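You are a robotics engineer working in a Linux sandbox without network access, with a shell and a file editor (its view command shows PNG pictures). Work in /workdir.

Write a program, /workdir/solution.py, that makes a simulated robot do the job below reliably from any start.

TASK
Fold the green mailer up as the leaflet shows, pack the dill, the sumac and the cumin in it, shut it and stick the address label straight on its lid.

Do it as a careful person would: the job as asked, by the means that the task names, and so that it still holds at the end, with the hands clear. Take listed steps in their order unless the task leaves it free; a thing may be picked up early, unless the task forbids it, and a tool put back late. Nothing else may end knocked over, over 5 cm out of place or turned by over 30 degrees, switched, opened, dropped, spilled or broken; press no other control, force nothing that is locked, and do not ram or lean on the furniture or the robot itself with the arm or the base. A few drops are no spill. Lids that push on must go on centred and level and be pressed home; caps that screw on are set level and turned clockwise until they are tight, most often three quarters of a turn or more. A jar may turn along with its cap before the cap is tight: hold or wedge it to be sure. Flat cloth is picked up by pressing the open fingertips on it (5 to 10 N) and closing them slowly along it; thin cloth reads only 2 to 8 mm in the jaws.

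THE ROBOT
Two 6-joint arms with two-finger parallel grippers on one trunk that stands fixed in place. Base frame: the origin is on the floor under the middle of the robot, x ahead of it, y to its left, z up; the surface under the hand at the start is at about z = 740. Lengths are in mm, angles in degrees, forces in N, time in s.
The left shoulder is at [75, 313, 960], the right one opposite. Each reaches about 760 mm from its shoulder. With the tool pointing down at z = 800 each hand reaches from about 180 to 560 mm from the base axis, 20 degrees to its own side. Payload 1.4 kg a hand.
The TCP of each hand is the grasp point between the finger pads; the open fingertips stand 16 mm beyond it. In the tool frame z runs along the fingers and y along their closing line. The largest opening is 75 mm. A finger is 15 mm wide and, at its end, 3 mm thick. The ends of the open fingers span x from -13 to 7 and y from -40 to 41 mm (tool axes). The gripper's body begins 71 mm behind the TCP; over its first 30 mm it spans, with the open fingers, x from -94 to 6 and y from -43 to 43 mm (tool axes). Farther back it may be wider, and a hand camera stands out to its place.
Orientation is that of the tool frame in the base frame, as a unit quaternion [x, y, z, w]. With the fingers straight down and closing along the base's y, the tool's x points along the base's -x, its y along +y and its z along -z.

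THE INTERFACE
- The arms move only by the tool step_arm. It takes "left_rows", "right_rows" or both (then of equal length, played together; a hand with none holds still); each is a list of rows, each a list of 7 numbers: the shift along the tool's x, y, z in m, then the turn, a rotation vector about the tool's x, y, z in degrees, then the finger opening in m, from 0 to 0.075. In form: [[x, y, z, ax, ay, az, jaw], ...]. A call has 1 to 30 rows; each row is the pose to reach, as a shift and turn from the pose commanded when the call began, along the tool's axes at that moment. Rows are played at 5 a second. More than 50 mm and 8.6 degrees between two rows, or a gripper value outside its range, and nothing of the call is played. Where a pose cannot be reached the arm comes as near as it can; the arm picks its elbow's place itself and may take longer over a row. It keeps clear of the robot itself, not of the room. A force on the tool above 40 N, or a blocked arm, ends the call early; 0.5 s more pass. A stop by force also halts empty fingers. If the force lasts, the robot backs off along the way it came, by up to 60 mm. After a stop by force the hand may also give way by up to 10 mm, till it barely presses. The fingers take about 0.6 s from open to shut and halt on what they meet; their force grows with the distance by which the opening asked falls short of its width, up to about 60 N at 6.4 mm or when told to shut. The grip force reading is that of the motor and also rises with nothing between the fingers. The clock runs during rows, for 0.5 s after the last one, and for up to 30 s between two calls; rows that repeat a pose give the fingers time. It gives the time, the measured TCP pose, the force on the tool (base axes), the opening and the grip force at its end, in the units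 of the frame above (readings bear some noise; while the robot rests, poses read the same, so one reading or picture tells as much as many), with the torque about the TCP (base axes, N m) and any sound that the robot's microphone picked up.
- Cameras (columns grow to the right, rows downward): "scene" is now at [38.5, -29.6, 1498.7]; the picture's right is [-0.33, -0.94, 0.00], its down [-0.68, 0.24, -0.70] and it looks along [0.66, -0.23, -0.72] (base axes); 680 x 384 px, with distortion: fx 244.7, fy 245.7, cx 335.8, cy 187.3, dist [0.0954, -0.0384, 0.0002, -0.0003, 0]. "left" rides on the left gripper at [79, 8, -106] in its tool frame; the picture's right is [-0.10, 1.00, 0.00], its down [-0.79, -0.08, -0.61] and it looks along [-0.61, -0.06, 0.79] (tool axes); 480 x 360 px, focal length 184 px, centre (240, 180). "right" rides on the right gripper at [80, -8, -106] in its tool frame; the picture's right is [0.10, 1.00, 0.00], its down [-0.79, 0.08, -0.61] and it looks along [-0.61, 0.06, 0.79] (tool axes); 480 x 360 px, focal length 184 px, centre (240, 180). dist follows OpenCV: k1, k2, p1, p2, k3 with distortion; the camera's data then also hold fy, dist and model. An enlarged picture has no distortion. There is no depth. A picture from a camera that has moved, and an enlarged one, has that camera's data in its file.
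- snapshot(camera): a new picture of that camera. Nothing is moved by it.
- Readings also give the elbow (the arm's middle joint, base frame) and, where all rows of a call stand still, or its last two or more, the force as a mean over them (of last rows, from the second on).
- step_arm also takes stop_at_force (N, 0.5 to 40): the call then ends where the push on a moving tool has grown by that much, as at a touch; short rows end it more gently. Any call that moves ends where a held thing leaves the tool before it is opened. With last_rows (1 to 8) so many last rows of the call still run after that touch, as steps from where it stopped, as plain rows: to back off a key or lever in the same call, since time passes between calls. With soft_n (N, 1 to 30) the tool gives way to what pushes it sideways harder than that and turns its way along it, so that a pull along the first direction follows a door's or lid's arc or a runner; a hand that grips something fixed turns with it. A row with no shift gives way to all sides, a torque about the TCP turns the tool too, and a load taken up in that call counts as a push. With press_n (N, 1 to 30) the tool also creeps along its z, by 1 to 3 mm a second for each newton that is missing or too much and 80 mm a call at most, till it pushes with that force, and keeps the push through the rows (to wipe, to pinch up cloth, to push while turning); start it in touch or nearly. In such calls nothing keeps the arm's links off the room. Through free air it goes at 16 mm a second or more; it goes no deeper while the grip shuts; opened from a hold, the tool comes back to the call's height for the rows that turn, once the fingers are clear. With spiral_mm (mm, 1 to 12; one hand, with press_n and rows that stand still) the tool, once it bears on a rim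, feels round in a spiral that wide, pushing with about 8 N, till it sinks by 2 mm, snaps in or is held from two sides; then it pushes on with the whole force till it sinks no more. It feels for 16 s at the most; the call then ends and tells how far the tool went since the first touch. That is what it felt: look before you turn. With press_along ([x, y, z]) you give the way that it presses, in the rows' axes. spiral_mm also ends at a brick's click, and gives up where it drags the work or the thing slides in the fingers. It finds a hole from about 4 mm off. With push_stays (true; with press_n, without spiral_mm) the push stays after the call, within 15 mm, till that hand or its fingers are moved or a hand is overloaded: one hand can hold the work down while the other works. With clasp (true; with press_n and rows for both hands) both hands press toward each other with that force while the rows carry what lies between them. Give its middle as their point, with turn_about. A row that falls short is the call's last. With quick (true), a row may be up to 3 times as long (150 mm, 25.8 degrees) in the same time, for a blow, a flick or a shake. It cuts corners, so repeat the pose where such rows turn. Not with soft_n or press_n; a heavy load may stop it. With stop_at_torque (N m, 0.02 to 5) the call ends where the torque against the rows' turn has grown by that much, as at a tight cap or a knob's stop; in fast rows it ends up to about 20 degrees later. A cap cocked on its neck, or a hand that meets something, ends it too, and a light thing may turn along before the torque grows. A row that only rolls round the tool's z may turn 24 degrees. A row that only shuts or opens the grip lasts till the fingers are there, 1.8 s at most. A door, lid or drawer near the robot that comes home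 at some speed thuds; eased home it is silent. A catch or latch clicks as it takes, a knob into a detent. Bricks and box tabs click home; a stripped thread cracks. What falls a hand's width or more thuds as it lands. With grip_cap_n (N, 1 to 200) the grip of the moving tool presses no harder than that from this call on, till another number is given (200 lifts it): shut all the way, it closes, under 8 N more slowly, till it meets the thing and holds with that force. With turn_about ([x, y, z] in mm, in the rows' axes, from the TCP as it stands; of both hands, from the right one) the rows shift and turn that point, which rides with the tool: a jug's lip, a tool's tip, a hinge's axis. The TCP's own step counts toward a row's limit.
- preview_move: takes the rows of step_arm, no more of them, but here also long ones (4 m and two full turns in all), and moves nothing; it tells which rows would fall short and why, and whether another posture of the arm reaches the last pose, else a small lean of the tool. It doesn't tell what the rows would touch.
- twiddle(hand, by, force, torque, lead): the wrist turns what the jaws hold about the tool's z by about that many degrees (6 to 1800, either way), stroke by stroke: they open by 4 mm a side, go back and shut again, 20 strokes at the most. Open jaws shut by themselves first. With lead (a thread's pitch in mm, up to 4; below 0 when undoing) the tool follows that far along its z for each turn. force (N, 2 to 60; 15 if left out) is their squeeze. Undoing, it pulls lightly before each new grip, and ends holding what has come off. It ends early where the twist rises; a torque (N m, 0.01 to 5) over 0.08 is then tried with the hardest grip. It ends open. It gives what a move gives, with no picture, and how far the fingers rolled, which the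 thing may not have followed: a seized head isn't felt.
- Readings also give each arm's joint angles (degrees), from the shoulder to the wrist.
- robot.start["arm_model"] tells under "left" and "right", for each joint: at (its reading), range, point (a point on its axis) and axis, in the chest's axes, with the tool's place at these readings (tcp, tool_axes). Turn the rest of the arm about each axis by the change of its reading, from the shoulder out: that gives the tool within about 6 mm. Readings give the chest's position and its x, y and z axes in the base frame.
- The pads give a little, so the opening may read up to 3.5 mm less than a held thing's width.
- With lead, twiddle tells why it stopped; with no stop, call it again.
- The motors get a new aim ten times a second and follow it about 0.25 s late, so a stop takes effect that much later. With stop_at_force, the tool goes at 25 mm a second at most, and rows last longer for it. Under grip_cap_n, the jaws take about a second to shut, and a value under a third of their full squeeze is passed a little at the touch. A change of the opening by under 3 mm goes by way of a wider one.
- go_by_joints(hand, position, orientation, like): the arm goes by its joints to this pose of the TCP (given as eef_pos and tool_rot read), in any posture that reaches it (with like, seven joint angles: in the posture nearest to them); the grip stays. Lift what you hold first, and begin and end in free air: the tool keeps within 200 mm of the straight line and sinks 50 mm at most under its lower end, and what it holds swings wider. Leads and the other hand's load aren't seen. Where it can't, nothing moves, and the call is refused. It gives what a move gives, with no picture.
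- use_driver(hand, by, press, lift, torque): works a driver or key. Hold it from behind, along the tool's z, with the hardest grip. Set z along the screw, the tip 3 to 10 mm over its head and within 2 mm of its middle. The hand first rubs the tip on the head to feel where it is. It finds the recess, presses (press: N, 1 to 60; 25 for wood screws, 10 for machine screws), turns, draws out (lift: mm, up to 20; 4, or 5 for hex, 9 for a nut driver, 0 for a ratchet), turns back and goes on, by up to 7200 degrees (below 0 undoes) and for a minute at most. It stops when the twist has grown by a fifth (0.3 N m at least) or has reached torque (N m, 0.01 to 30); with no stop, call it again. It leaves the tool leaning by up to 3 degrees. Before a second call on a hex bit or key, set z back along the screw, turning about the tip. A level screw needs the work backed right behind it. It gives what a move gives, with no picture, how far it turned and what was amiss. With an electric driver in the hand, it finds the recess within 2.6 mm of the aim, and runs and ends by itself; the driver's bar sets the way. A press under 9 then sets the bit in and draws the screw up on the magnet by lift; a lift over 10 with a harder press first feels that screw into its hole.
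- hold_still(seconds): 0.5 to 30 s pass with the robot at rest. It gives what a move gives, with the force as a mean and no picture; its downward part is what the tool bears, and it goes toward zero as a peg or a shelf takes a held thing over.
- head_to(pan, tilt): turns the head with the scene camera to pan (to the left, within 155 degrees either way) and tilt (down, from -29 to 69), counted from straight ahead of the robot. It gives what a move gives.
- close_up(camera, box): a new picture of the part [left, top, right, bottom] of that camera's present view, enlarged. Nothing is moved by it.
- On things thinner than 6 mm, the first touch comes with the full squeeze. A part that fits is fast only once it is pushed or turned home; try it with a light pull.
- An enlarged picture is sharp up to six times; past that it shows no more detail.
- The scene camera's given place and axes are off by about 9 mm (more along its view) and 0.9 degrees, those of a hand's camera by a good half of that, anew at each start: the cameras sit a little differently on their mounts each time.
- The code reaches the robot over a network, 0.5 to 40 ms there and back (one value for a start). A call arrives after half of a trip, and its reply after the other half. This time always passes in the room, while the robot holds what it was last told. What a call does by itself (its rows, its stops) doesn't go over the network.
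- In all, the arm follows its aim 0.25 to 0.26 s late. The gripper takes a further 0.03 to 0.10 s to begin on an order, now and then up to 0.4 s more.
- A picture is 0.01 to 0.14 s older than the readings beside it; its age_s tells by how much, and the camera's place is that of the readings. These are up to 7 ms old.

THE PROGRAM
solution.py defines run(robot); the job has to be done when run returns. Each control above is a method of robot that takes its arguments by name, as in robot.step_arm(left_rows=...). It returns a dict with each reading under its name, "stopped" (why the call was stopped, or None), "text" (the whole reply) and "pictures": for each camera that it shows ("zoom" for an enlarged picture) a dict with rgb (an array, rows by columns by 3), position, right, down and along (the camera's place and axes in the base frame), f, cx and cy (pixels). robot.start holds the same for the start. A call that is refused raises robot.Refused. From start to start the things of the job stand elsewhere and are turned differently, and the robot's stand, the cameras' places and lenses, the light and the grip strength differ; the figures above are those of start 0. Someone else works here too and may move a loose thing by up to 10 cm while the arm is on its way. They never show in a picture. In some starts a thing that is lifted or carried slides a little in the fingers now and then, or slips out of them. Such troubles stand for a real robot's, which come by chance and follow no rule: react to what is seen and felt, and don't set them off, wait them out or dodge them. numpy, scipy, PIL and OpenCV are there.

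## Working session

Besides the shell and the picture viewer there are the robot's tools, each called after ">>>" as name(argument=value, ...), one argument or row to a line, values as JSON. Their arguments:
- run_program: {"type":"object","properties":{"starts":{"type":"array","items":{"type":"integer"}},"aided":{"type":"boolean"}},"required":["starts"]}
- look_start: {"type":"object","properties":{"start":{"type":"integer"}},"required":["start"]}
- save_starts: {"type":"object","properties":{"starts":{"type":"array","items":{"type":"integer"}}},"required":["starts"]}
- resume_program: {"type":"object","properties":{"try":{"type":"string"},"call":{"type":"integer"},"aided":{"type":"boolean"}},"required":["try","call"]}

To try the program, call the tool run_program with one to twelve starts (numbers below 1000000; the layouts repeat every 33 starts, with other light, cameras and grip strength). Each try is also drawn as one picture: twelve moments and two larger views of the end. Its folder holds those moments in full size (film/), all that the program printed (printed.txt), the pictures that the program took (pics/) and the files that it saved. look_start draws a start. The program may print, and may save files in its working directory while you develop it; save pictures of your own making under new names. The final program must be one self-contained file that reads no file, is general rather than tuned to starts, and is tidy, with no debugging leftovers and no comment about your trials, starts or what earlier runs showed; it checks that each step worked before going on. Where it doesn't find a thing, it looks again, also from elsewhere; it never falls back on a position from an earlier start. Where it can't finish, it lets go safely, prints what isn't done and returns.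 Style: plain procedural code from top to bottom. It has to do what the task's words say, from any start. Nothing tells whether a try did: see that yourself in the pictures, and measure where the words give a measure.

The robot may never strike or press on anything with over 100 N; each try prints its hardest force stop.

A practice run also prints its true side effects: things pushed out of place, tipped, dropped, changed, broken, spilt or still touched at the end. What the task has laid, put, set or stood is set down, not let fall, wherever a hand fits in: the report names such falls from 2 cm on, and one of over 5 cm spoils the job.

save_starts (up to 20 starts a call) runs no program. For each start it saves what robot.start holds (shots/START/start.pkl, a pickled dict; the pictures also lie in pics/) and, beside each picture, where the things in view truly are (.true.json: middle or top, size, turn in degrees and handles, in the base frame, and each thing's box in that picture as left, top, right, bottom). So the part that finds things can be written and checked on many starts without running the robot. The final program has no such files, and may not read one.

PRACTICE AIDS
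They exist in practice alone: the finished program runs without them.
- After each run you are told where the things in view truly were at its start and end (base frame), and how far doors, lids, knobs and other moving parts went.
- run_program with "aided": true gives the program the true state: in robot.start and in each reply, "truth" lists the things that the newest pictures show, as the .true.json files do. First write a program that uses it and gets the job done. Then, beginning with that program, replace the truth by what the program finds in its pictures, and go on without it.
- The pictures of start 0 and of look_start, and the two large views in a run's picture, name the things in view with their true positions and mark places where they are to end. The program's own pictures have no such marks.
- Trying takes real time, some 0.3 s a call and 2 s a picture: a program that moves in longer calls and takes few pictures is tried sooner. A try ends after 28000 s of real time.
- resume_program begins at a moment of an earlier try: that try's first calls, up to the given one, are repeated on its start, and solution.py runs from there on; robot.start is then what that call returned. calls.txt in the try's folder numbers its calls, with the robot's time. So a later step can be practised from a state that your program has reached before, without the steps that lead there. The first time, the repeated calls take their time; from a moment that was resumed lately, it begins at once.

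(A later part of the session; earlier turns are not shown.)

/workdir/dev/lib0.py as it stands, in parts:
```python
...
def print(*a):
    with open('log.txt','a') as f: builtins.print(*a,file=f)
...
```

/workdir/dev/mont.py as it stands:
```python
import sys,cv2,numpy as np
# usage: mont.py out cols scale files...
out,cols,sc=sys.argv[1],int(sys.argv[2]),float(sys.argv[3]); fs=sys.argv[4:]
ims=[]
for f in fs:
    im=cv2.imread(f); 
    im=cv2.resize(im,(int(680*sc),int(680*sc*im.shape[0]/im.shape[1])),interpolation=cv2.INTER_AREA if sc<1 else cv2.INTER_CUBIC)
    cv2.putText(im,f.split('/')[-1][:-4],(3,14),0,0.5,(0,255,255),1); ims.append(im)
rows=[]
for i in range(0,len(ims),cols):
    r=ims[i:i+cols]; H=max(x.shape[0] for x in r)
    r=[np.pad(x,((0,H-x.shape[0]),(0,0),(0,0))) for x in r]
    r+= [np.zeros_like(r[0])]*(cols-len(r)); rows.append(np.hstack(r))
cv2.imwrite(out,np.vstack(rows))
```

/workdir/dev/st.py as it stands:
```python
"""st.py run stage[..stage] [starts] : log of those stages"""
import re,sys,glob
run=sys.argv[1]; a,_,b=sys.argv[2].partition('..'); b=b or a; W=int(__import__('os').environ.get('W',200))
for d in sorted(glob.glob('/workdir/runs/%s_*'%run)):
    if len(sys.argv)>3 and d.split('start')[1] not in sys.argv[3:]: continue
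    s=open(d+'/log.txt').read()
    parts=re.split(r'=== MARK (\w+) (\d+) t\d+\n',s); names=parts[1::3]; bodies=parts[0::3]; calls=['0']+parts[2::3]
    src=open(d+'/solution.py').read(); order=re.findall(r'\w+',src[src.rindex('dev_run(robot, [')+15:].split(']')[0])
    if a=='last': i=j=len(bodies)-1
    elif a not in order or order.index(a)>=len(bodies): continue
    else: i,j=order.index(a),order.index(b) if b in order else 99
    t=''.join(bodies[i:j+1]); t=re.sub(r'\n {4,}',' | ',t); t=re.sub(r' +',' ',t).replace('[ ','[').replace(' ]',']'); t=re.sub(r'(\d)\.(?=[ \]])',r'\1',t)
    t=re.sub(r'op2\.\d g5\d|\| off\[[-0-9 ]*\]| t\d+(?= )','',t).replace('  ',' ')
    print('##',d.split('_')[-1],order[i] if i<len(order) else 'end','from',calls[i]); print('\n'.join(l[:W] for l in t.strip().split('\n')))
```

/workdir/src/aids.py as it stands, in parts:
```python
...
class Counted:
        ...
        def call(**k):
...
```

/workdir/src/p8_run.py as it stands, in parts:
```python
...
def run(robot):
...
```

```bash
cd /workdir; ls runs | tail -22 | tr '\n' ' '; echo; for r in 058 059 060 061; do for d in runs/${r}_start*; do echo "## $d $(grep -E '^#[0-9]+ t[0-9]+ (one|drawn|both|held) R' -A1 $d/log.txt | grep -A9 ' one ' | tr '\n' ' ' | sed -E 's/#[0-9]+ t[0-9]+//g; s/e\[[^]]*\] F\[[^]]*\]//g; s/r[fb]e=[0-9]+//g; s/--//g; s/ +/ /g' | cut -c1-230)"; done; done 2>/dev/null | head -40
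```

```text
060_start24 060_start27 060_start29 060_start3 060_start7 061_start0 061_start12 061_start13 061_start18 061_start2 061_start22 061_start27 061_start29 061_start7 062_start0 062_start13 062_start2 062_start20 062_start22 062_start24 062_start27 062_start29 
## runs/058_start0  one R[90 23 27] op3.0 g10 drawn R[89 17 15] op3.4 g8 bw=85 both R[91 7 16] op3.2 g10 drawn R[89 7 10] op2.9 g7 bw=86 held R[89 6 9] op2.0 g60 
## runs/058_start12  one R[90 22 26] op3.1 g8 drawn R[89 14 17] op3.1 g8 bw=84 both R[90 7 15] op2.9 g18 drawn R[89 9 13] op2.9 g18 fw=89 held R[89 8 9] op2.9 g18 
## runs/058_start13 
## runs/058_start18 
## runs/058_start19  one R[90 24 27] op2.8 g10 drawn R[89 17 15] op2.9 g7 bw=82 both R[89 8 16] op2.9 g6 drawn R[89 6 10] op3.2 g8 
## runs/058_start24  one R[91 21 27] op2.9 g9 drawn R[90 16 16] r[2 0 0] op3.2 g6 bw=83 both R[90 7 15] op2.8 g9 drawn R[90 5 9] op2.5 g5 bw=89 held R[89 4 8] op2.1 g58 === MARK hold_ears 238 t311 
## runs/058_start27  one R[90 23 27] op2.8 g9 drawn R[89 17 16] op2.8 g6 bw=83 both R[90 9 15] op2.6 g10 drawn R[89 6 8] op3.0 g6 bw=88 held R[88 5 7] op2.3 g58 
## runs/058_start29  one R[91 19 26] op3.0 g8 drawn R[91 12 13] op2.6 g4 bw=87 both R[89 7 16] op2.6 g8 drawn R[91 4 8] op2.7 g4 bw=90 held R[91 4 7] op2.3 g50 
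## runs/058_start3 
## runs/058_start30  one R[90 20 27] op2.6 g8 drawn R[90 15 18] op2.8 g8 bw=81 both R[89 8 16] op2.5 g17 drawn R[88 9 13] op2.7 g18 bw=82 held R[89 6 9] op2.6 g18 
## runs/058_start7 
## runs/058_start9 
## runs/059_start0  one R[89 23 27] op2.7 g6 fw=88 drawn R[89 17 16] r[2 0 0] op3.2 g7 bw=85 both R[88 7 16] op2.8 g9 drawn R[88 7 10] op3.0 g7 bw=85 held R[88 7 9] op2.5 g60 
## runs/059_start12  one R[90 19 26] op2.6 g8 fw=88 drawn R[90 16 18] r[2 0 0] op3.1 g9 bw=79 both R[91 6 14] op3.0 g7 drawn R[87 6 11] op3.4 g8 bw=82 held R[87 6 10] op2.6 g51 
## runs/059_start13 
## runs/059_start18  one R[89 24 26] op2.7 g8 fw=87 drawn R[88 18 16] r[2 0 0] op2.9 g6 bw=84 both R[91 7 15] op3.1 g8 drawn R[88 8 9] op2.9 g5 bw=82 box[383 -10 -87] held R[89 6 8] op2.4 g52 
## runs/059_start19  one R[90 23 29] op2.9 g6 fw=89 drawn R[89 16 16] r[2 0 0] op2.5 g8 bw=84 both R[89 11 19] r[3 0 -1] op2.5 g10 off[1 -2 -1] drawn R[87 16 17] r[5 0 -1] op3.1 g7 held R[90 15 16] r[5 0 -2] op1.9 g60 
## runs/059_start24  one R[91 20 27] op2.6 g9 fw=87 drawn R[90 15 16] op2.8 g6 bw=83 both R[90 6 15] op2.9 g10 drawn R[87 5 9] op3.2 g7 bw=86 held R[89 4 9] op2.2 g59 
## runs/059_start27  one R[90 22 27] op3.0 g9 fw=88 drawn R[90 17 15] r[2 0 0] op3.0 g7 bw=83 both R[92 7 15] op2.8 g19 drawn R[87 7 12] op2.9 g20 bw=82 held R[88 6 9] op2.7 g19 
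## runs/059_start29  one R[91 20 27] op2.6 g7 fw=88 drawn R[90 17 17] op3.0 g9 bw=80 both R[89 14 19] r[5 0 -1] op2.8 g8 box[418 -15 -89] off[1 -2 0] drawn R[88 16 17] r[6 0 -1] op2.8 g8 held R[88 15 16] r[6 0 -1] op2.1 g50 === MARK hold_ears 231 t30
## runs/059_start3  one R[90 19 25] op2.9 g8 fw=88 drawn R[90 14 16] op2.8 g8 bw=78 both R[91 6 15] op2.6 g16 drawn R[87 9 13] op2.7 g17 held R[87 8 12] op2.7 g17 
## runs/059_start7  one R[90 20 27] op2.7 g9 fw=88 drawn R[91 11 12] op2.8 g7 both R[92 6 14] op2.8 g10 drawn R[90 4 8] op2.9 g6 held R[91 4 7] op1.9 g57 bw=88 fw=80 
## runs/060_start12 
## runs/060_start13 
## runs/060_start18 
## runs/060_start19  one R[90 25 29] op2.8 g6 fw=90 drawn R[90 20 18] op2.9 g7 bw=80 both R[90 6 14] op2.9 g20 drawn R[90 7 10] op2.8 g20 bw=81 held R[89 5 10] op2.6 g20 
## runs/060_start24  one R[89 27 29] op2.5 g6 fw=88 drawn R[89 21 19] op2.8 g6 bw=82 both R[88 7 13] op3.1 g6 drawn R[89 5 7] op3.0 g6 bw=87 held R[89 5 7] op3.0 g6 
## runs/060_start27 
## runs/060_start29 
## runs/060_start3  one R[89 25 29] op2.9 g8 fw=88 drawn R[90 20 18] op3.0 g4 bw=83 both R[88 6 12] op2.8 g8 drawn R[88 5 8] op3.3 g5 bw=85 held R[89 6 8] op2.4 g50 
## runs/060_start7 
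## runs/061_start0  one R[89 26 29] op3.0 g6 fw=89 drawn R[90 20 18] op2.7 g7 bw=84 both R[89 5 13] op2.5 g20 drawn R[89 5 10] op2.8 g20 held R[89 5 10] op2.6 g20 
## runs/061_start12  one R[90 24 27] op2.8 g8 fw=89 drawn R[89 18 18] op2.9 g4 bw=84 both R[88 5 13] op2.6 g8 drawn R[90 5 10] op3.0 g9 held R[89 5 10] op2.1 g51 bw=81 
## runs/061_start13 
## runs/061_start18  one R[90 23 28] op2.6 g8 fw=88 drawn R[90 19 18] op2.7 g5 bw=84 both R[91 5 12] op2.7 g17 drawn R[89 5 9] op2.7 g17 bw=81 held R[91 5 8] op2.7 g18 
## runs/061_start2  one R[89 25 29] op2.8 g10 fw=89 drawn R[90 19 18] op2.8 g6 bw=81 both R[88 7 14] op2.6 g18 drawn R[88 7 12] op2.6 g19 astride R[90 5 14] op33.2 g0 
## runs/061_start22  one R[89 23 28] op2.7 g8 fw=89 drawn R[89 21 18] op2.9 g4 bw=80 both R[89 6 11] op2.9 g8 drawn R[90 5 6] op2.9 g5 bw=85 held R[89 5 7] op2.3 g53 
## runs/061_start27  one R[89 26 29] op2.9 g10 fw=89 drawn R[89 21 18] op2.7 g6 bw=82 both R[89 5 13] op2.5 g19 drawn R[89 5 9] op2.5 g19 bw=82 held R[90 4 9] op2.7 g19 
## runs/061_start29 
## runs/061_start7  one R[90 27 29] op2.6 g9 fw=89 drawn R[89 22 18] op2.9 g6 astride R[90 5 13] op34.1 g0 both R[90 5 13] op2.5 g9 drawn R[90 4 7] op2.7 g5 held R[90 4 7] op2.2 g57 
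```

```bash
cd /workdir; grep -n "def hold_ears" -A32 /tmp/src_061/*.py | cut -d- -f3- | cut -c1-170; for s in 22 20 24 0; do echo "## $s"; grep -E '^#[0-9]+ t[0-9]+ (one|drawn|both|held) R' -A1 runs/062_start$s/log.txt | grep -A9 ' one ' | tr '\n' ' ' | sed -E 's/#[0-9]+ t[0-9]+//g; s/e\[[^]]*\] F\[[^]]*\]//g; s/r[fb]e=[0-9]+//g; s/--//g; s/ +/ /g; s/ one/\n one/g' | cut -c1-230; echo; done
```

```text
/tmp/src_061/p5_fold.py:311:def hold_ears():
    """Takes both ears of the right end in one pinch and draws them down, which stands both walls upright."""
    hand = RIGHT
    move(left=[front_grip(LEFT, 89, 0, push=10)])
    travel(right=[end_grip(hand, 40, -25, 100), end_grip(hand, 40, 8, 55)])
    locate()
    move(step=15, right=[end_grip(hand, 40, 23, 28)])
    trim(hand)
    move(right=[end_grip(hand, jaw, 23, 28) for jaw in (20, 8, 0, 0, 0)], grip_cap_n=5)
    rq("one", hand); see("back")
    move(step=4, right=[end_grip(hand, 0, 19, 16)])
    wait(2)
    rq("drawn", hand); see("back")
    for _ in range(3):
        move(step=6, right=[changed(hand, jaw=34, push=(0, 0, 0)), end_grip(hand, 34, 10, 18, 30), end_grip(hand, 34, 5, 13, 30)])
        trim(hand)
        rq("astride", hand); see("back")
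        move(right=[end_grip(hand, jaw, 5, 13, 30) for jaw in (15, 5, 0, 0, 0)])
        rq("both", hand); see("back")
        move(step=3, right=[end_grip(hand, 0, 3, 6), end_grip(hand, 0, 3, 5)])
        rq("drawn", hand); see("back")
        if to_box(where(hand)[0])[2] < 12:
            break
    move(right=[end_grip(hand, jaw, 3, 6, push=4) for jaw in (0, 0)], grip_cap_n=200)
    let_go(LEFT)
    locate()
    rq("held", hand); see("back", "front")


def side_aim(hand, P, lean, jaw, push=(0, 0)):
    """The hand at a side wall with the tip of its upper finger at P, which is given as (outward, up)."""
    Q = own_axes(hand, -90, lean, -np.interp(lean, [0, 37, 50], [24, 22, 10]))
    across = Q[:, 1] * np.sign(Q[0, 1]) * SIDE[hand]
## 22

 one R[90 25 30] op2.7 g9 fw=89 drawn R[88 21 18] op3.2 g4 astride R[89 6 12] op33.8 g0 both R[90 5 12] op2.9 g9 drawn R[90 4 6] op2.9 g5 held R[91 3 7] op2.2 g53 bw=85
 one R[91 23 28] op2.9 g8 fw=89 bw=76 box[378 -40 -91] drawn R[90 20 18] op2.7 g5 astride R[89 4 14] op34.0 g0 both R[90 3 13] op2.5 g8 drawn R[91 2 5] op2.8 g4 held R[91 1 5] op2.5 g53 bw=87 

## 20

 one R[89 26 28] op2.9 g6 fw=89 drawn R[88 21 18] op2.9 g8 astride R[89 5 13] op33.8 g0 both R[89 5 13] op2.9 g10 drawn R[89 4 7] op3.0 g7 held R[90 3 7] op2.5 g59
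 one R[91 22 28] op2.6 g10 fw=89 bw=77 box[376 17 -90] drawn R[90 19 17] op2.8 g7 astride R[90 5 13] op33.8 g0 both R[90 4 13] op2.7 g6 drawn R[90 4 7] op3.0 g8 held R[90 3 7] op2.3 g60 

## 24

 one R[90 25 29] op2.6 g8 fw=90 off[-2 0 0] drawn R[89 20 17] op3.0 g5 off[-2 0 0] both R[89 6 12] op3.0 g10 off[-2 0 0] drawn R[89 6 9] op3.1 g7 off[-2 0 1]
 one R[90 24 30] op2.7 g9 fw=89 drawn R[89 22 20] op2.8 g5 astride R[89 5 13] op33.9 g0 both R[87 6 13] op2.8 g9 drawn R[89 6 8] op3.1 g6 held R[89 5 8] op2.1 g59 bw=85
 one R[91 23 28] op2.7 g9 fw=89 bw=77 box[374 16 -89] drawn R[90 20 18] op3.0 g5 astride R[88 6 14] op33.9 g0 both R[88 6 13] op2.7 g9 drawn R[89 6 8] op2.8 g6 held R[89 5 8] op2.2 g60 bw=86 

## 0

 one R[88 27 29] op2.6 g6 fw=90 off[-2 -5 1] drawn R[87 26 21] op2.9 g7 bw=76 off[-2 -5 1] both R[88 4 13] op2.6 g26 off[-2 -5 1] drawn R[89 5 11] op2.6 g26 fw=91 off[-2 -5 1]
 one R[89 26 30] op2.2 g26 fw=93 box[365 24 -90] z3 tilt4 drawn R[89 26 23] r[2 0 -1] op2.2 g26 fw=90 bw=81 both R[89 5 13] op2.4 g7 z3 tilt4 drawn R[90 6 8] op3.0 g8 bw=81 z2 tilt3
 one R[89 27 29] op2.8 g6 fw=88 box[383 22 -88] off[-3 -4 0] drawn R[88 26 21] op3.0 g6 bw=81 off[-3 -4 0] both R[87 7 13] op2.9 g7 off[-3 -4 0] drawn R[88 6 8] op2.9 g7 bw=87 off[-3 -4 0] 
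```

```bash
cd /workdir; for d in runs/061_start{0,12,18,2,22,27,7} runs/062_start{22,20,24}; do echo "## $d"; grep -E '^#[0-9]+ t[0-9]+ (rolled|pinched|press|top|open|changed) |click|MARK (left_side|right_side|roll)' -A1 $d/log.txt | tr '\n' ' ' | sed -E 's/#[0-9]+ t[0-9]+//g; s/[LR]\[[^]]*\] e\[[^]]*\] F\[[^]]*\]//g; s/r\[[^]]*\]//g; s/--//g; s/op[0-9.]+ g[0-9]+//g; s/TEXT[^c]*click[^ ]*/CLICK/g; s/ +/ /g' | cut -c1-620; echo; done
```

```text
## runs/061_start0
 rolled fw=86 low=90 lwt=81 liw=69 pinched low=90 lwt=70 liw=110 off[-2 2 0] press lwt=72 liw=107 box[404 21 -89] off[-4 2 0] press off[-4 2 0] pinched box[404 18 -89] off[-1 2 0] press lwt=74 off[-2 2 0] press off[-2 2 0] pinched off[-2 3 0] press liw=105 off[-2 3 0] press off[-3 3 0] open off[-2 3 0] TROUBLE the left side did not click 

## runs/061_start12
 rolled liw=66 lwt=84 pinched liw=111 lfe=90 lwt=69 low=90 press liw=106 lwt=75 press low pinched off[-2 0 0] press lwt=77 off[-2 0 0] press off[-2 0 0] pinched off[-2 0 0] press off[-2 0 0] press off[-2 0 0] open off[-2 0 0] TROUBLE the left side did not click 

## runs/061_start18
 rolled low=90 lwt=88 liw=59 pinched lfe=89 low=90 lwt=73 liw=106 box[404 -18 -90] off[-3 1 1] pinched lwt=76 liw=105 off[-3 2 1] press off[-3 2 1] press lwt=78 liw=102 off[-3 2 1] pinched liw=101 off[-3 2 1] #274 CLICK press lwt=80 off[-3 2 1] open liw=99 off[-3 1 1] === MARK roll_left 281 t356 changed rfe=91 rbe=86 rolled riw=52 rwt=89 pinched riw=102 rwt=78 box[395 11 -90] off[3 -1 -1] press off[3 -1 -1] press off[3 -1 -1] #327 CLICK pinched box[396 14 -90] open riw=100 === MARK roll_right 334 t396 lwt=80 rwt=80 pinched box[418 18 -75] 

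## runs/061_start2
 rolled liw=57 lwt=90 pinched liw=110 lwt=70 low=90 #267 CLICK press liw=100 lwt=80 open === MARK roll_left 274 t346 changed rbe=88 rolled riw=48 rwt=90 #309 CLICK pinched riw=100 rwt=80 rfe=89 box[394 102 -90] off[3 -2 -1] open off[3 -2 -1] === MARK roll_right 317 t385 box[403 18 -91] 

## runs/061_start22
 rolled liw=49 lwt=97 low=90 pinched liw=107 lwt=73 lfe=89 #265 CLICK press liw=99 lwt=82 open === MARK roll_left 272 t351 changed rbe=89 box[388 -27 -87] rolled row=90 rwt=98 riw=56 rwg=9 box[398 18 -89] off[-4 3 1] pinched rwt=72 riw=108 off[0 3 1] #309 CLICK press rwt=81 riw=99 off[0 2 1] open off[0 2 1] === MARK roll_right 316 t384 lwt=82 riw=97 

## runs/061_start27
 rolled liw=57 lwt=91 low=90 lbe=90 fw=91 pinched liw=108 lfe=89 lwt=72 press rbe=91 liw=102 lwt=79 off[-2 1 0] press off[-2 1 0] #278 CLICK #278 TEXT stopped in row 8 (left hand): the held thing left the tool; the commanded pose is now the measured one pinched lwt=80 off[-3 1 0] open rfe=91 off[-3 1 0] === MARK roll_left 286 t361 changed rbe=88 rolled riw=52 rwt=92 pinched riw=104 rwt=76 rfe=89 #322 CLICK press riw=100 rwt=81 open === MARK roll_right 329 t394 lwt=80 box[401 14 -89] pinched label [353 68 81] yaw -7.0 tilt 0 z [75 88] 

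## runs/061_start7
 rolled liw=47 lwt=98 low=90 lbe=90 pinched liw=100 lwt=79 off[-2 0 0] #267 CLICK pinched liw=99 lwt=82 low=90 open off[-2 1 0] === MARK roll_left 274 t357 changed rbe=88 rolled riw=46 rwt=97 rfe=89 box[398 71 -89] off[-1 3 1] pinched riw=108 rwt=72 rbe=89 #311 CLICK press riw=99 rwt=82 open === MARK roll_right 318 t392 lwt=82 box[401 16 -91] pinched label [291 48 81] yaw -37.0 tilt 0 z [75 87] 

## runs/062_start22
 rolled liw=58 lwt=99 low=90 lbe=90 rbe=92 box[381 -43 -93] off[2 2 -3] pinched liw=109 lwt=70 off[-1 2 -2] press low=90 off[-1 2 -2] press off[-1 2 -2] open off[-1 2 -2] top off[-2 2 -2] rolled off[0 2 -2] pinched press press lwt=72 open liw=105 lwt=74 off[0 2 -2] top liw=102 lwt=78 rbe=90 off[-2 1 -2] rolled off[0 2 -2] pinched lwt=79 off[-1 2 -2] #324 CLICK press liw=99 lwt=81 off[-1 2 -2] open off[-1 2 -2] === MARK left_side 327 t480 changed rbe=88 rolled rwt=99 riw=54 rbe=90 pinched rwt=76 riw=104 #355 CLICK press rwt=81 riw=99 open lwt=82 riw=97 lid=-2 === MARK right_side 369 t534 dill [526 373 748] 0.74 e[

## runs/062_start20
 rolled rbe=91 low=90 lwt=97 liw=50 #272 CLICK pinched lwt=81 liw=100 off[-2 0 0] open off[-2 0 0] === MARK left_side 275 t431 changed rbe=88 low=90 lwt=82 box[379 21 -90] rolled riw=49 rwt=98 rbe=90 pinched riw=101 rwt=80 off[2 -1 0] #302 CLICK press riw=99 rwt=82 off[2 -1 0] open riw=98 off[2 -1 0] === MARK right_side 316 t477 dill [771 366 748] 0.83 e[-3 -3 0] pinched label [369 32 83] yaw -3.0 tilt 1 z [75 90] 

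## runs/062_start24
 rolled low=90 lwt=98 liw=50 pinched lwt=76 liw=103 off[-3 0 1] open lwt=78 liw=101 off[-3 0 1] #304 CLICK top lwt=80 liw=99 off[-3 0 1] === MARK left_side 307 t480 changed low=90 off[-2 -1 0] rolled row=90 rwt=98 riw=49 pinched rfe=89 rwt=80 riw=101 box[393 12 -89] off[2 -1 0] #338 CLICK press rwt=81 riw=99 off[2 -1 0] open off[2 -1 0] === MARK right_side 352 t530 dill [580 318 748] 0.83 e[1 -5 0] pinched box[426 6 -74] 
```

```bash
cd /workdir; W=190 python3 dev/st.py 062 lower_lid..shut 22 | head -100
```

```text
## start22 lower_lid from 516
#523 ready R[-14 42 144] e[1 -4 -3] F[-1 -4 7] | lid=2 tuck=85
#526 lid R[-12 -45 78] e[3 -2 1] F[0 -2 4] | bw=92 lid=74 tuck=75 rwg=88
#530 let R[106 -40 151] e[0 2 -1] F[1 4 -1] | lid=43
#540 ready L[0 56 31] e[0 1 1] F[1 6 -1] op60.6 g0 R[4 -29 129] e[-1 0 0] F[0 1 -2] op44.0 g0
#542 steer [0 0 0] L[0 56 30] e[0 3 0] F[3 6 -2] r[2 -2 2] op60.5 g0 R[6 -29 101] e[1 -2 0] F[1 0 3] op44.0 g0 | lid=49 tuck=86
#544 steer [0.3 0.1 0] L[0 55 31] e[0 2 1] F[2 6 -2] r[2 -2 2] op60.6 g0 R[4 -26 99] e[-1 -2 1] F[1 -5 2] op44.1 g0 | tuck=91
#546 steer [0.6 -0.1 -0.2] L[0 55 30] e[0 2 0] F[1 3 -1] op60.5 g0 R[4 -22 95] e[-1 -1 1] F[2 -5 3] op44.1 g0 | tuck=98 box[419 11 -85]
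#548 steer [0.8 -0.2 -0.4] L[-1 54 30] e[-1 1 0] F[2 9 -1] r[2 -2 2] op60.5 g0 R[4 -17 94] e[-1 1 2] F[1 -5 3] op44.1 g1 | tuck=109
#550 steer [0.8 -0.4 -0.8] L[-1 53 30] e[-1 0 0] F[0 4 -1] op60.5 g0 R[4 -10 93] e[-1 3 3] F[3 -6 2] op44.1 g1 | tuck=122
#552 steer [0.3 -0.7 -1.3] L[-1 52 31] e[-1 -1 1] F[-2 2 -1] op60.5 g0 R[4 -11 90] e[-1 1 2] F[2 -5 3] op44.1 g1
#554 steer [0.1 -0.8 -1.7] L[0 52 32] e[0 -1 2] F[1 7 0] op60.6 g0 R[7 -17 77] e[2 -3 -4] F[0 -3 3] op44.1 g1 | lid=55 tuck=117
#556 steer [0.7 -0.5 -1.1] L[0 52 32] e[0 -1 2] F[-1 0 0] op60.6 g0 R[6 -16 73] e[1 -2 -1] F[1 -2 5] op44.2 g1 | lid=58 tuck=119
#558 steer [1 -0.4 -0.9] L[0 53 31] e[0 0 1] F[0 5 0] op60.5 g0 R[5 -15 67] e[0 2 1] F[2 -1 5] op44.3 g2 | lid=62 tuck=123
#560 down L[-2 58 32] e[-2 2 2] F[-2 -5 0] op60.5 g0 R[0 -16 68] e[-5 10 5] F[1 -2 10] r[4 1 2] op45.2 g7 | lid=67 tuck=119 box[420 14 -85] off[-3 2 1] 
#564 home R[-2 -3 69] e[-7 18 9] F[0 -2 16] r[6 2 2] op39.2 g14 | lid=78 tuck=123 box[423 16 -85] off[-5 5 1] z12 tilt14 z12 tilt14 | look#568 179/34 lid:55/78 lid:55/78 tuck:88/123
#568 free R[179 -33 113] e[0 -3 -2] F[-1 1 -2] op39.4 g0 | box[420 11 -84]
{'liw': 97.0, 'lwt': 82.1, 'low': 89.5, 'rfe': 89.4, 'row': 89.5, 'rwt': 82.6, 'fw': 89.8, 'lfe': 89.4, 'lbe': 89.4, 'riw': 96.6, 'rbe': 89.4, 'bw': 91.4, 'lwg': 87.6, 'lid': 78.2, 'tuck': 1
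TROUBLE #569 shut the lid crease stands at only 55 degrees
UNREACH left [-281 -55.2 291] [-13.7 -0.9 94.1 86 51.5 -81.9] 20.6
UNREACH left [-295.6 -53.3 286.9] [-14.6 -0.2 92.5 86 53.9 -81.4] 15.2 | look#577 184/31 lid:56/49 tuck:88/75 | look#579 113/9 lid:57/50
TROUBLE #579 shut the mailer has moved | lid=50 tuck=75 box[427 24 -84] | look#587 206/3 tuck:89/75
#594 ready L[1 56 30] e[1 1 0] F[3 6 -2] op59.5 g0 R[6 -34 105] e[1 1 0] F[0 0 3] op44.6 g0 | lid=47
#596 steer [0 0 0] L[1 56 30] e[1 3 0] F[2 7 -2] op59.5 g0 R[5 -26 89] e[0 -3 -2] F[2 -5 3] op44.6 g0 | lid=53 tuck=95
#598 steer [0.6 0.1 0.4] L[0 56 31] e[0 3 1] F[2 7 -3] op59.5 g0 R[4 -22 88] e[-1 -1 -1] F[2 -5 2] op44.4 g1 | tuck=100
#600 steer [0.8 0 0.6] L[0 56 30] e[0 3 0] F[2 8 -2] op59.5 g0 R[4 -18 88] e[-1 1 -1] F[2 -5 1] op44.4 g1 | tuck=108
#602 steer [0.8 -0.3 0.7] L[-1 54 31] e[-1 1 1] F[1 6 -3] op59.5 g0 R[3 -14 88] e[-2 2 1] F[2 -6 3] op44.4 g1 | lid=51 tuck=114 box[426 27 -83] off[-2 2 0] 
#604 steer [0.5 -0.6 0.5] L[-2 53 31] e[-2 0 1] F[-2 -1 -3] op59.5 g0 R[3 -13 87] e[-2 1 1] F[1 -5 3] op44.4 g1 | tuck=118 off[-2 1 0] 
#606 steer [0.4 -0.9 0.4] L[-2 53 30] e[-2 0 0] F[2 5 -1] op59.5 g0 R[3 -12 86] e[-2 0 0] F[0 -5 3] op44.8 g1 | tuck=120 off[-2 1 0] 
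#608 steer [0.4 -1.2 0.4] L[-1 54 33] e[-1 1 3] F[0 5 0] op59.5 g0 R[4 -13 80] e[-1 0 -1] F[1 -1 4] op44.6 g1 | lid=56 off[-2 1 0] 
#610 steer [0.3 -1.4 0.5] L[-1 53 33] e[-1 0 3] F[-1 3 1] op59.5 g0 R[5 -15 74] e[0 0 -1] F[1 -4 2] op43.8 g1 | lid=59 off[-2 1 0] 
#612 steer [0.3 -1.3 0.6] L[0 53 31] e[0 0 1] F[0 6 2] op59.5 g0 R[4 -15 67] e[-1 2 1] F[3 -3 4] op44.0 g2 | lid=63 tuck=123 off[-2 1 0] 
#614 down L[-2 56 30] e[-2 0 0] F[-2 -3 1] op59.5 g0 R[1 -15 69] e[-4 11 6] F[4 -5 13] r[4 1 1] op45.4 g9 | lid=65 off[-3 1 0] 
#618 home R[-1 -1 70] e[-6 20 9] F[1 -1 13] r[7 1 1] op38.5 g15 | lid=80 tuck=126 box[429 30 -83] off[-5 5 0] z14 tilt18 z14 tilt18 | look#622 180/25 tuck:86/75
#622 free R[157 -36 116] e[2 -3 1] F[0 0 -1] op39.7 g0 | lid=50 tuck=75 box[427 2 -79]
{'liw': 97.0, 'lwt': 82.1, 'low': 89.5, 'rfe': 89.4, 'row': 89.5, 'rwt': 82.6, 'fw': 89.7, 'lfe': 89.4, 'lbe': 89.4, 'riw': 96.5, 'rbe': 89.4, 'bw': 91.4, 'lwg': 87.6, 'lid': 49.6, 'tuck': 7
TROUBLE #623 shut the lid crease stands at only 51 degrees
UNREACH left [-291.6 -28 284.6] [-11.6 1.1 91.5 86 53.1 -77.5] 13.9
UNREACH left [-303.6 -31.6 296] [-14.2 1.5 88 86 53.1 -80.6] 38.4
UNREACH left [-317.7 -19.7 292] [-15.2 1.2 89.4 86 55.4 -80.4] 15.6 | look#631 178/24 tuck:84/75
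#639 ready L[1 56 30] e[1 1 0] F[4 5 -2] op60.3 g0 R[5 -37 107] e[0 0 0] F[-1 1 2] op43.6 g0
#641 steer [0 0 0] L[1 55 31] e[1 2 1] F[3 7 -2] op60.2 g0 R[6 -31 89] e[1 -6 -3] F[0 -4 3] op44.0 g0 | lid=54 tuck=88
#643 steer [0.9 0.4 0.5] L[1 56 32] e[1 3 2] F[-2 -2 0] op60.2 g0 R[5 -25 90] e[0 -2 1] F[0 -4 2] op44.0 g0 | tuck=95 off[0 3 0] 
#645 steer [1.3 0.5 0.4] L[1 56 32] e[1 3 2] F[2 6 0] op60.2 g0 R[5 -21 90] e[0 -1 2] F[0 -6 2] op44.1 g1 | tuck=101 off[0 3 0] 
#647 steer [1.4 0.5 0.1] L[0 56 31] e[0 3 1] F[0 3 1] op60.2 g0 R[5 -16 89] e[0 1 2] F[1 -6 1] op44.1 g1 | tuck=110 off[0 3 0] 
#649 steer [1.3 0.4 -0.2] L[0 55 31] e[0 2 1] F[-1 2 1] op60.2 g0 R[5 -14 86] e[0 -1 1] F[0 -1 4] op44.1 g1 | tuck=114 off[0 3 0] 
#651 steer [1.4 0.4 -0.3] L[-1 53 31] e[-1 0 1] F[-3 1 0] op60.2 g0 R[4 -14 86] e[-1 -1 1] F[2 -7 3] op43.8 g1 | tuck=119
#653 steer [1.5 0.3 -0.5] L[-1 53 31] e[-1 0 1] F[1 6 2] op60.2 g0 R[5 -14 81] e[0 0 0] F[0 -2 4] op43.8 g1 | lid=58 tuck=120
#655 steer [1.6 0.3 -0.5] L[-1 53 31] e[-1 0 1] F[-1 0 0] op60.2 g0 R[4 -16 73] e[-1 -1 -1] F[0 -1 4] op43.8 g1 | lid=63 tuck=118
#657 steer [1.9 0.2 -0.3] L[-1 53 31] e[-1 0 1] F[-1 -1 0] op60.2 g0 R[5 -17 67] e[0 0 1] F[0 -4 4] op43.9 g1 | lid=66
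#659 down L[-3 58 31] e[-3 2 1] F[-3 -5 1] op60.2 g0 R[3 -20 65] e[-2 6 2] F[-1 -1 5] r[3 1 1] op44.2 g3 | lid=77 tuck=101 off[-1 3 0] | tuck=99 off[-1 3 0]
#663 home R[10 -29 55] e[5 -8 -5] F[0 -3 8] op35.6 g0 | lid=92 tuck=88 off[-1 3 0] 
#667 free R[184 -34 112] e[2 -10 -3] F[-1 -3 0] op39.9 g0 | lwg=89
{'liw': 97.0, 'lwt': 82.1, 'low': 89.5, 'rfe': 89.4, 'row': 89.5, 'rwt': 82.7, 'fw': 89.0, 'lfe': 89.4, 'lbe': 89.4, 'riw': 96.5, 'rbe': 89.4, 'bw': 91.4, 'lwg': 88.8, 'lid': 91.5, 'tuck': 8
```

```bash
cd /workdir; ls runs/062_start22/pics | grep -E "^(55|56|65|66)" | grep png | tr '\n' ' '; cd runs/062_start22/pics; python3 /workdir/dev/mont.py /tmp/a.png 3 0.6 555_zoom.png 559_zoom.png 561_zoom.png 565_zoom.png 658_zoom.png 660_zoom.png; cd /workdir;  W=190 python3 dev/st.py 062 shut 24 20 | grep -v -E "^\{|UNREACH" | sed -E 's/L\[[^]]*\] e\[[^]]*\] F\[[^]]*\]( r\[[^]]*\])? op[0-9.]+ g[0-9]+//' | cut -c1-150
```

```text
551_zoom.png 553_zoom.png 555_zoom.png 557_zoom.png 559_zoom.png 565_zoom.png 566_zoom.png 568_zoom.png 650_zoom.png 652_zoom.png 654_zoom.png 656_zoom.png 658_zoom.png 660_zoom.png 662_zoom.png 664_zoom.png 666_zoom.png 668_zoom.png ## start20 shut from 509
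#515 ready  R[6 -30 127] e[1 1 0] F[-2 2 0] op43.9 g0
#517 steer [0 0 0]  R[6 -29 101] e[1 -1 -1] F[0 -1 3] op43.9 g0 | lid=50 tuck=83
#519 steer [0.2 0.2 0.1]  R[4 -25 98] e[-1 0 0] F[1 -5 2] op44.4 g0 | tuck=89
#521 steer [0.3 0 0.1]  R[5 -20 95] e[0 1 0] F[1 -4 2] op44.4 g0 | tuck=96 box[412 24 -89] off[1 3 1] 
#523 steer [0.1 -0.1 0]  R[4 -15 94] e[-1 2 2] F[3 -5 2] op44.4 g1 | tuck=105 off[1 3 1] 
#525 steer [-0.3 -0.2 -0.4]  R[4 -11 92] e[-1 2 2] F[1 -5 5] op44.1 g1 | tuck=113 off[1 3 1] 
#527 steer [-0.5 -0.4 -0.7]  R[4 -11 88] e[-1 1 1] F[0 -3 2] op44.1 g1 | lid=53 tuck=115 off[1 3 1] 
#529 steer [-0.7 -0.5 -0.8]  R[5 -16 79] e[0 -2 -2] F[1 -3 3] op44.1 g1 | lid=57
#531 steer [-0.4 -0.6 -0.5]  R[5 -16 74] e[0 -1 0] F[0 -1 5] op44.2 g1 | lid=60
#533 steer [-0.2 -0.6 -0.5]  R[4 -15 69] e[-1 2 3] F[2 -3 6] op44.5 g2 | lid=64 tuck=118
#535 down  R[6 -24 62] e[1 2 -1] F[1 -3 5] op43.5 g0 | lid=83 tuck=96 | lid=85 tuck=94
#539 home R[10 -29 55] e[5 -8 -5] F[0 -3 10] op35.7 g0 | lid=92 tuck=88 off[0 3 0] 
#543 free R[183 -27 114] e[2 -4 -1] F[0 1 -1] op39.5 g0
## start24 shut from 519
#528 ready  R[6 -32 126] e[1 -1 -1] F[0 0 4] op44.1 g0
#530 steer [0 0 0]  R[6 -30 101] e[1 -2 -1] F[0 0 3] op44.1 g1 | lid=50 tuck=83
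#532 steer [0.4 0.2 0.2]  R[5 -27 98] e[0 -2 -1] F[1 -4 2] op44.1 g1 | tuck=91
#534 steer [0.7 0.2 0.3]  R[5 -22 96] e[0 0 1] F[0 -6 2] op44.1 g1 | tuck=99
#536 steer [0.8 0.2 0.2]  R[4 -16 94] e[-1 2 2] F[2 -4 4] op44.2 g1 | tuck=109 off[-2 1 1] 
#538 steer [0.5 0 -0.2]  R[4 -12 93] e[-1 1 3] F[3 -6 3] op44.2 g1 | tuck=116 off[-2 1 1] 
#540 steer [0.3 -0.2 -0.8]  R[4 -10 91] e[-1 2 4] F[3 -6 2] op44.2 g1 | tuck=120 off[-2 1 1] 
#542 steer [-0.1 -0.3 -1.5]  R[6 -16 78] e[1 -3 -3] F[-1 -2 4] op44.2 g1 | lid=56 tuck=117 off[-3 -1 1] 
#544 steer [0.4 -0.2 -1]  R[5 -15 74] e[0 0 -1] F[1 -4 4] op44.3 g2 | lid=60 tuck=120 off[-3 -1 1] 
#546 steer [0.4 -0.2 -0.9]  R[4 -14 68] e[-1 2 2] F[2 -3 5] op44.3 g2 | lid=65 tuck=123 off[-3 -1 1] 
#548 down  R[1 -14 69] e[-4 12 7] F[3 -3 12] r[5 2 1] op45.5 g9 | lid=63 off[-3 2 0] 
 #551 TEXT stopped in row 2 (right hand): the held thing left the tool; the commanded pose is now the measured one
 #551 STOPPED stopped in row 2 (right hand): the held thing left the tool; the commanded pose is now the measured one
#553 home R[-3 0 70] e[-8 21 10] F[0 -1 14] r[8 3 2] op38.1 g15 | tuck=124 box[417 19 -85] off[-8 22 1] | look#557 208/4 lid:43/65 lid:43/65
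#557 free R[172 -33 111] e[4 -8 -4] F[0 1 -3] op39.7 g0 | tuck=74 box[401 0 -86]
TROUBLE #558 shut the lid crease stands at only 43 degrees
#571 ready  R[6 -33 124] e[1 -1 0] F[-1 1 2] op43.5 g0 | liw=97 lid=44 off[-2 0 0] 
#573 steer [0 0 0]  R[6 -29 99] e[1 -2 -1] F[-1 -2 3] op43.6 g0 | lid=51 tuck=84
#575 steer [0.3 0.1 0.2]  R[4 -25 98] e[-1 -1 1] F[2 -4 2] op43.6 g1 | tuck=91
#577 steer [0.4 -0.1 0.1]  R[6 -21 94] e[1 -1 0] F[1 -4 2] op43.6 g1 | tuck=99
#579 steer [0.5 0.1 0.2]  R[6 -16 92] e[1 1 1] F[3 -6 3] op44.1 g1 | tuck=108
#581 steer [0.3 0.3 0]  R[5 -11 91] e[0 1 1] F[2 -7 3] op44.1 g1 | tuck=118
#583 steer [0.1 0.3 -0.2]  R[5 -11 89] e[0 1 2] F[0 -3 3] op44.1 g1 | tuck=120
#585 steer [-0.1 0.3 -0.5]  R[4 -15 82] e[-1 -1 1] F[0 -1 4] op43.9 g1 | lid=54 tuck=117 off[-2 0 1] 
#587 steer [0.1 0.2 -0.6]  R[4 -15 76] e[-1 0 1] F[0 -4 4] op44.1 g1 | lid=58 off[-2 0 1] 
#589 steer [0.2 0.1 -0.9]  R[4 -14 69] e[-1 2 3] F[1 -2 6] op44.0 g2 | lid=64 tuck=121 off[-2 0 1] 
#591 down  R[3 -19 66] e[-2 7 3] F[0 -2 6] r[3 1 1] op44.2 g4 | lid=75 tuck=108 box[404 1 -85] off[-2 3 1] 
#595 home R[9 -28 55] e[4 -7 -5] F[1 -3 10] op35.8 g0 | lid=92 tuck=88 off[-2 3 1] 
#599 free R[184 -30 113] e[3 -5 -2] F[0 -1 -1] op39.4 g0 [ WARN:0@0.039] global loadsave.cpp:275 findDecoder imread_('561_zoom.png'): can't open/read file: check file path/integrity
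Traceback (most recent call last):
  File "/workdir/dev/mont.py", line 7, in <module>
    im=cv2.resize(im,(int(680*sc),int(680*sc*im.shape[0]/im.shape[1])),interpolation=cv2.INTER_AREA if sc<1 else cv2.INTER_CUBIC)
                                             ^^^^^^^^
AttributeError: 'NoneType' object has no attribute 'shape'
```

```bash
cd /workdir/runs/062_start22/pics; ls | grep -E "^5[56]" | grep png | tr '\n' ' '; python3 /workdir/dev/mont.py /tmp/a.png 3 0.6 555_zoom.png 559_zoom.png 565_zoom.png 656_zoom.png 658_zoom.png 660_zoom.png
```

```text
551_zoom.png 553_zoom.png 555_zoom.png 557_zoom.png 559_zoom.png 565_zoom.png 566_zoom.png 568_zoom.png 
```

View /tmp/a.png

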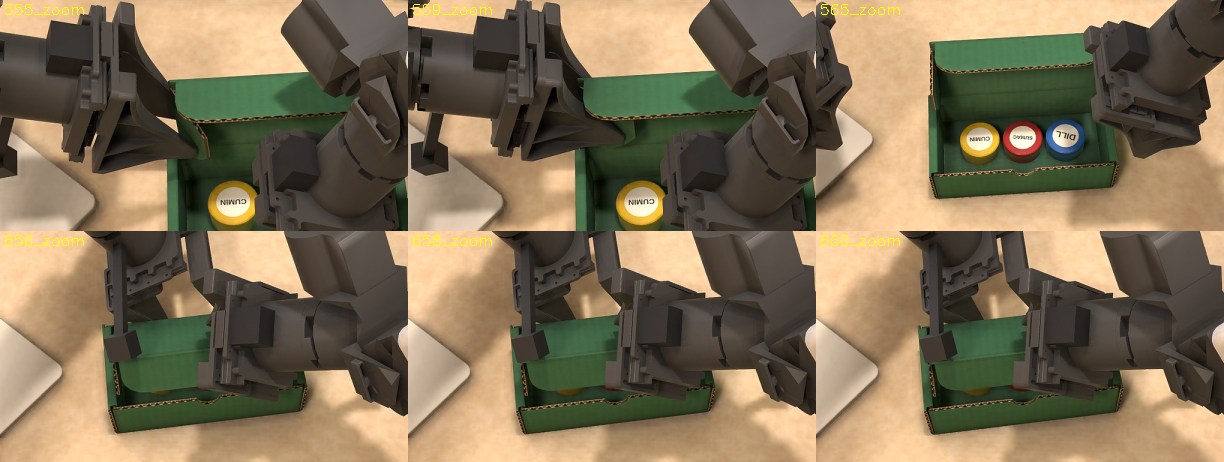

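```bash
cd /workdir/runs/062_start22; wc -l calls.txt; sed -n '1,3p;555,560p' calls.txt | cut -c1-150; grep -n "scene_zoom" -A14 /workdir/src/p2_see.py | sed -n 1,30p; ls pics | grep -E "^(59|6[0-4])" | grep png | tr '\n' ' '
```

```text
719 calls.txt
1 2.4 s step_arm
2 3.1 s go_by_joints
3 3.8 s go_by_joints
555 749.8 s close_up
556 751.0 s step_arm
557 751.0 s close_up
558 752.2 s step_arm
559 752.2 s close_up
560 754.1 s step_arm
39:def scene_zoom(P, radius):
40-    """An enlarged picture from the head of what lies within radius of the point P."""
41-    cam = shifted(S["wide"], S["head"])
42-    height, width = cam["rgb"].shape[:2]
43-    u, v = project(cam, P)
44-    down = min(height / 2, radius * cam["f"] / np.linalg.norm(P - cam["position"]))
45-    across = down * width / height
46-    u, v = np.clip(u, across, width - across), np.clip(v, down, height - down)
47-    reply = ask("close_up", camera="scene", box=[int(u - across), int(v - down), int(u + across), int(v + down)])
48-    return shifted(reply["pictures"]["zoom"], S["head"])
49-
50-
51-def hand_view(hand):
52-    cam = ask("snapshot", camera=hand)["pictures"][hand]
53-    return on_hand(hand, cam, joints(hand)), cam
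592_zoom.png 594_zoom.png 596_zoom.png 598_zoom.png 600_zoom.png 602_zoom.png 604_zoom.png 606_zoom.png 608_zoom.png 610_zoom.png 612_zoom.png 616_zoom.png 619_zoom.png 620_zoom.png 622_zoom.png 629_zoom.png 631_zoom.png 632_zoom.png 639_zoom.png 642_zoom.png 648_zoom.png 
```

```bash
cd /workdir/runs/062_start22; grep -n "MARK" log.txt; awk '{print $4}' calls.txt | sort | uniq -c; grep -E "steer" log.txt | head -3 | cut -c1-80; cat /workdir/dev/st.py
```

```text
6:=== MARK survey 16 t8
9:=== MARK calibrate_arms 68 t77
24:=== MARK raise_lid 94 t126
32:=== MARK move_back 103 t141
47:=== MARK raise_front 119 t165
53:=== MARK crease_front 130 t187
60:=== MARK crease_back 140 t216
83:=== MARK left_ears 171 t270
102:=== MARK right_ears 202 t316
188:=== MARK left_side 327 t480
213:=== MARK right_side 369 t534
230:=== MARK pack 417 t598
258:=== MARK fold_tuck 451 t632
289:=== MARK right_wing 486 t666
308:=== MARK left_wing 516 t699
315:=== MARK lower_lid 531 t725
425:=== MARK shut 668 t909
447:=== MARK put_label_on 706 t967
452:=== MARK rub_label 719 t997
    222 close_up
     10 go_by_joints
      1 head_to
     23 hold_still
     35 snapshot
    428 step_arm
#542 t744 steer [0 0 0] L[0 56 30] e[0 3 0] F[3 6 -2] r[2 -2 2] op60.5 g0 R[6 -2
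#544 t745 steer [0.3 0.1 0] L[0 55 31] e[0 2 1] F[2 6 -2] r[2 -2 2] op60.6 g0 R[
#546 t746 steer [0.6 -0.1 -0.2] L[0 55 30] e[0 2 0] F[1 3 -1] op60.5 g0 R[4 -22 
"""st.py run stage[..stage] [starts] : log of those stages"""
import re,sys,glob
run=sys.argv[1]; a,_,b=sys.argv[2].partition('..'); b=b or a; W=int(__import__('os').environ.get('W',200))
for d in sorted(glob.glob('/workdir/runs/%s_*'%run)):
    if len(sys.argv)>3 and d.split('start')[1] not in sys.argv[3:]: continue
    s=open(d+'/log.txt').read()
    parts=re.split(r'=== MARK (\w+) (\d+) t\d+\n',s); names=parts[1::3]; bodies=parts[0::3]; calls=['0']+parts[2::3]
    src=open(d+'/solution.py').read(); order=re.findall(r'\w+',src[src.rindex('dev_run(robot, [')+15:].split(']')[0])
    if a=='last': i=j=len(bodies)-1
    elif a not in order or order.index(a)>=len(bodies): continue
    else: i,j=order.index(a),order.index(b) if b in order else 99
    t=''.join(bodies[i:j+1]); t=re.sub(r'\n {4,}',' | ',t); t=re.sub(r' +',' ',t).replace('[ ','[').replace(' ]',']'); t=re.sub(r'(\d)\.(?=[ \]])',r'\1',t)
    t=re.sub(r'op2\.\d g5\d|\| off\[[-0-9 ]*\]| t\d+(?= )','',t).replace('  ',' ')
    print('##',d.split('_')[-1],order[i] if i<len(order) else 'end','from',calls[i]); print('\n'.join(l[:W] for l in t.strip().split('\n')))
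```

```bash
cd /workdir; cat > dev/pic.py <<'EOF'
"""pic.py RUN START cols scale call... : montage (/tmp/a.png) of the first zoom at or after each call"""
import sys,glob,os,subprocess
d='/workdir/runs/%s_start%s/'%(sys.argv[1],sys.argv[2])
calls=[int(l.split()[0]) for l in open(d+'calls.txt') if 'close_up' in l]
pics=sorted(glob.glob(d+'pics/*_zoom.png'),key=lambda f:int(os.path.basename(f).split('_')[0]))
if len(calls)!=len(pics): print('mismatch',len(calls),len(pics))
k0=len(calls)-len(pics)
fs=[pics[next(i for i,c in enumerate(calls) if c>=int(a))-k0] for a in sys.argv[5:]]
print([os.path.basename(f) for f in fs])
subprocess.run(['python3','/workdir/dev/mont.py','/tmp/a.png',sys.argv[3],sys.argv[4]]+fs)
EOF
python3 dev/pic.py 062 22 3 0.6 556 558 560 564 657 659
```

```text
['608_zoom.png', '610_zoom.png', '612_zoom.png', '616_zoom.png', '712_zoom.png', '714_zoom.png']
```

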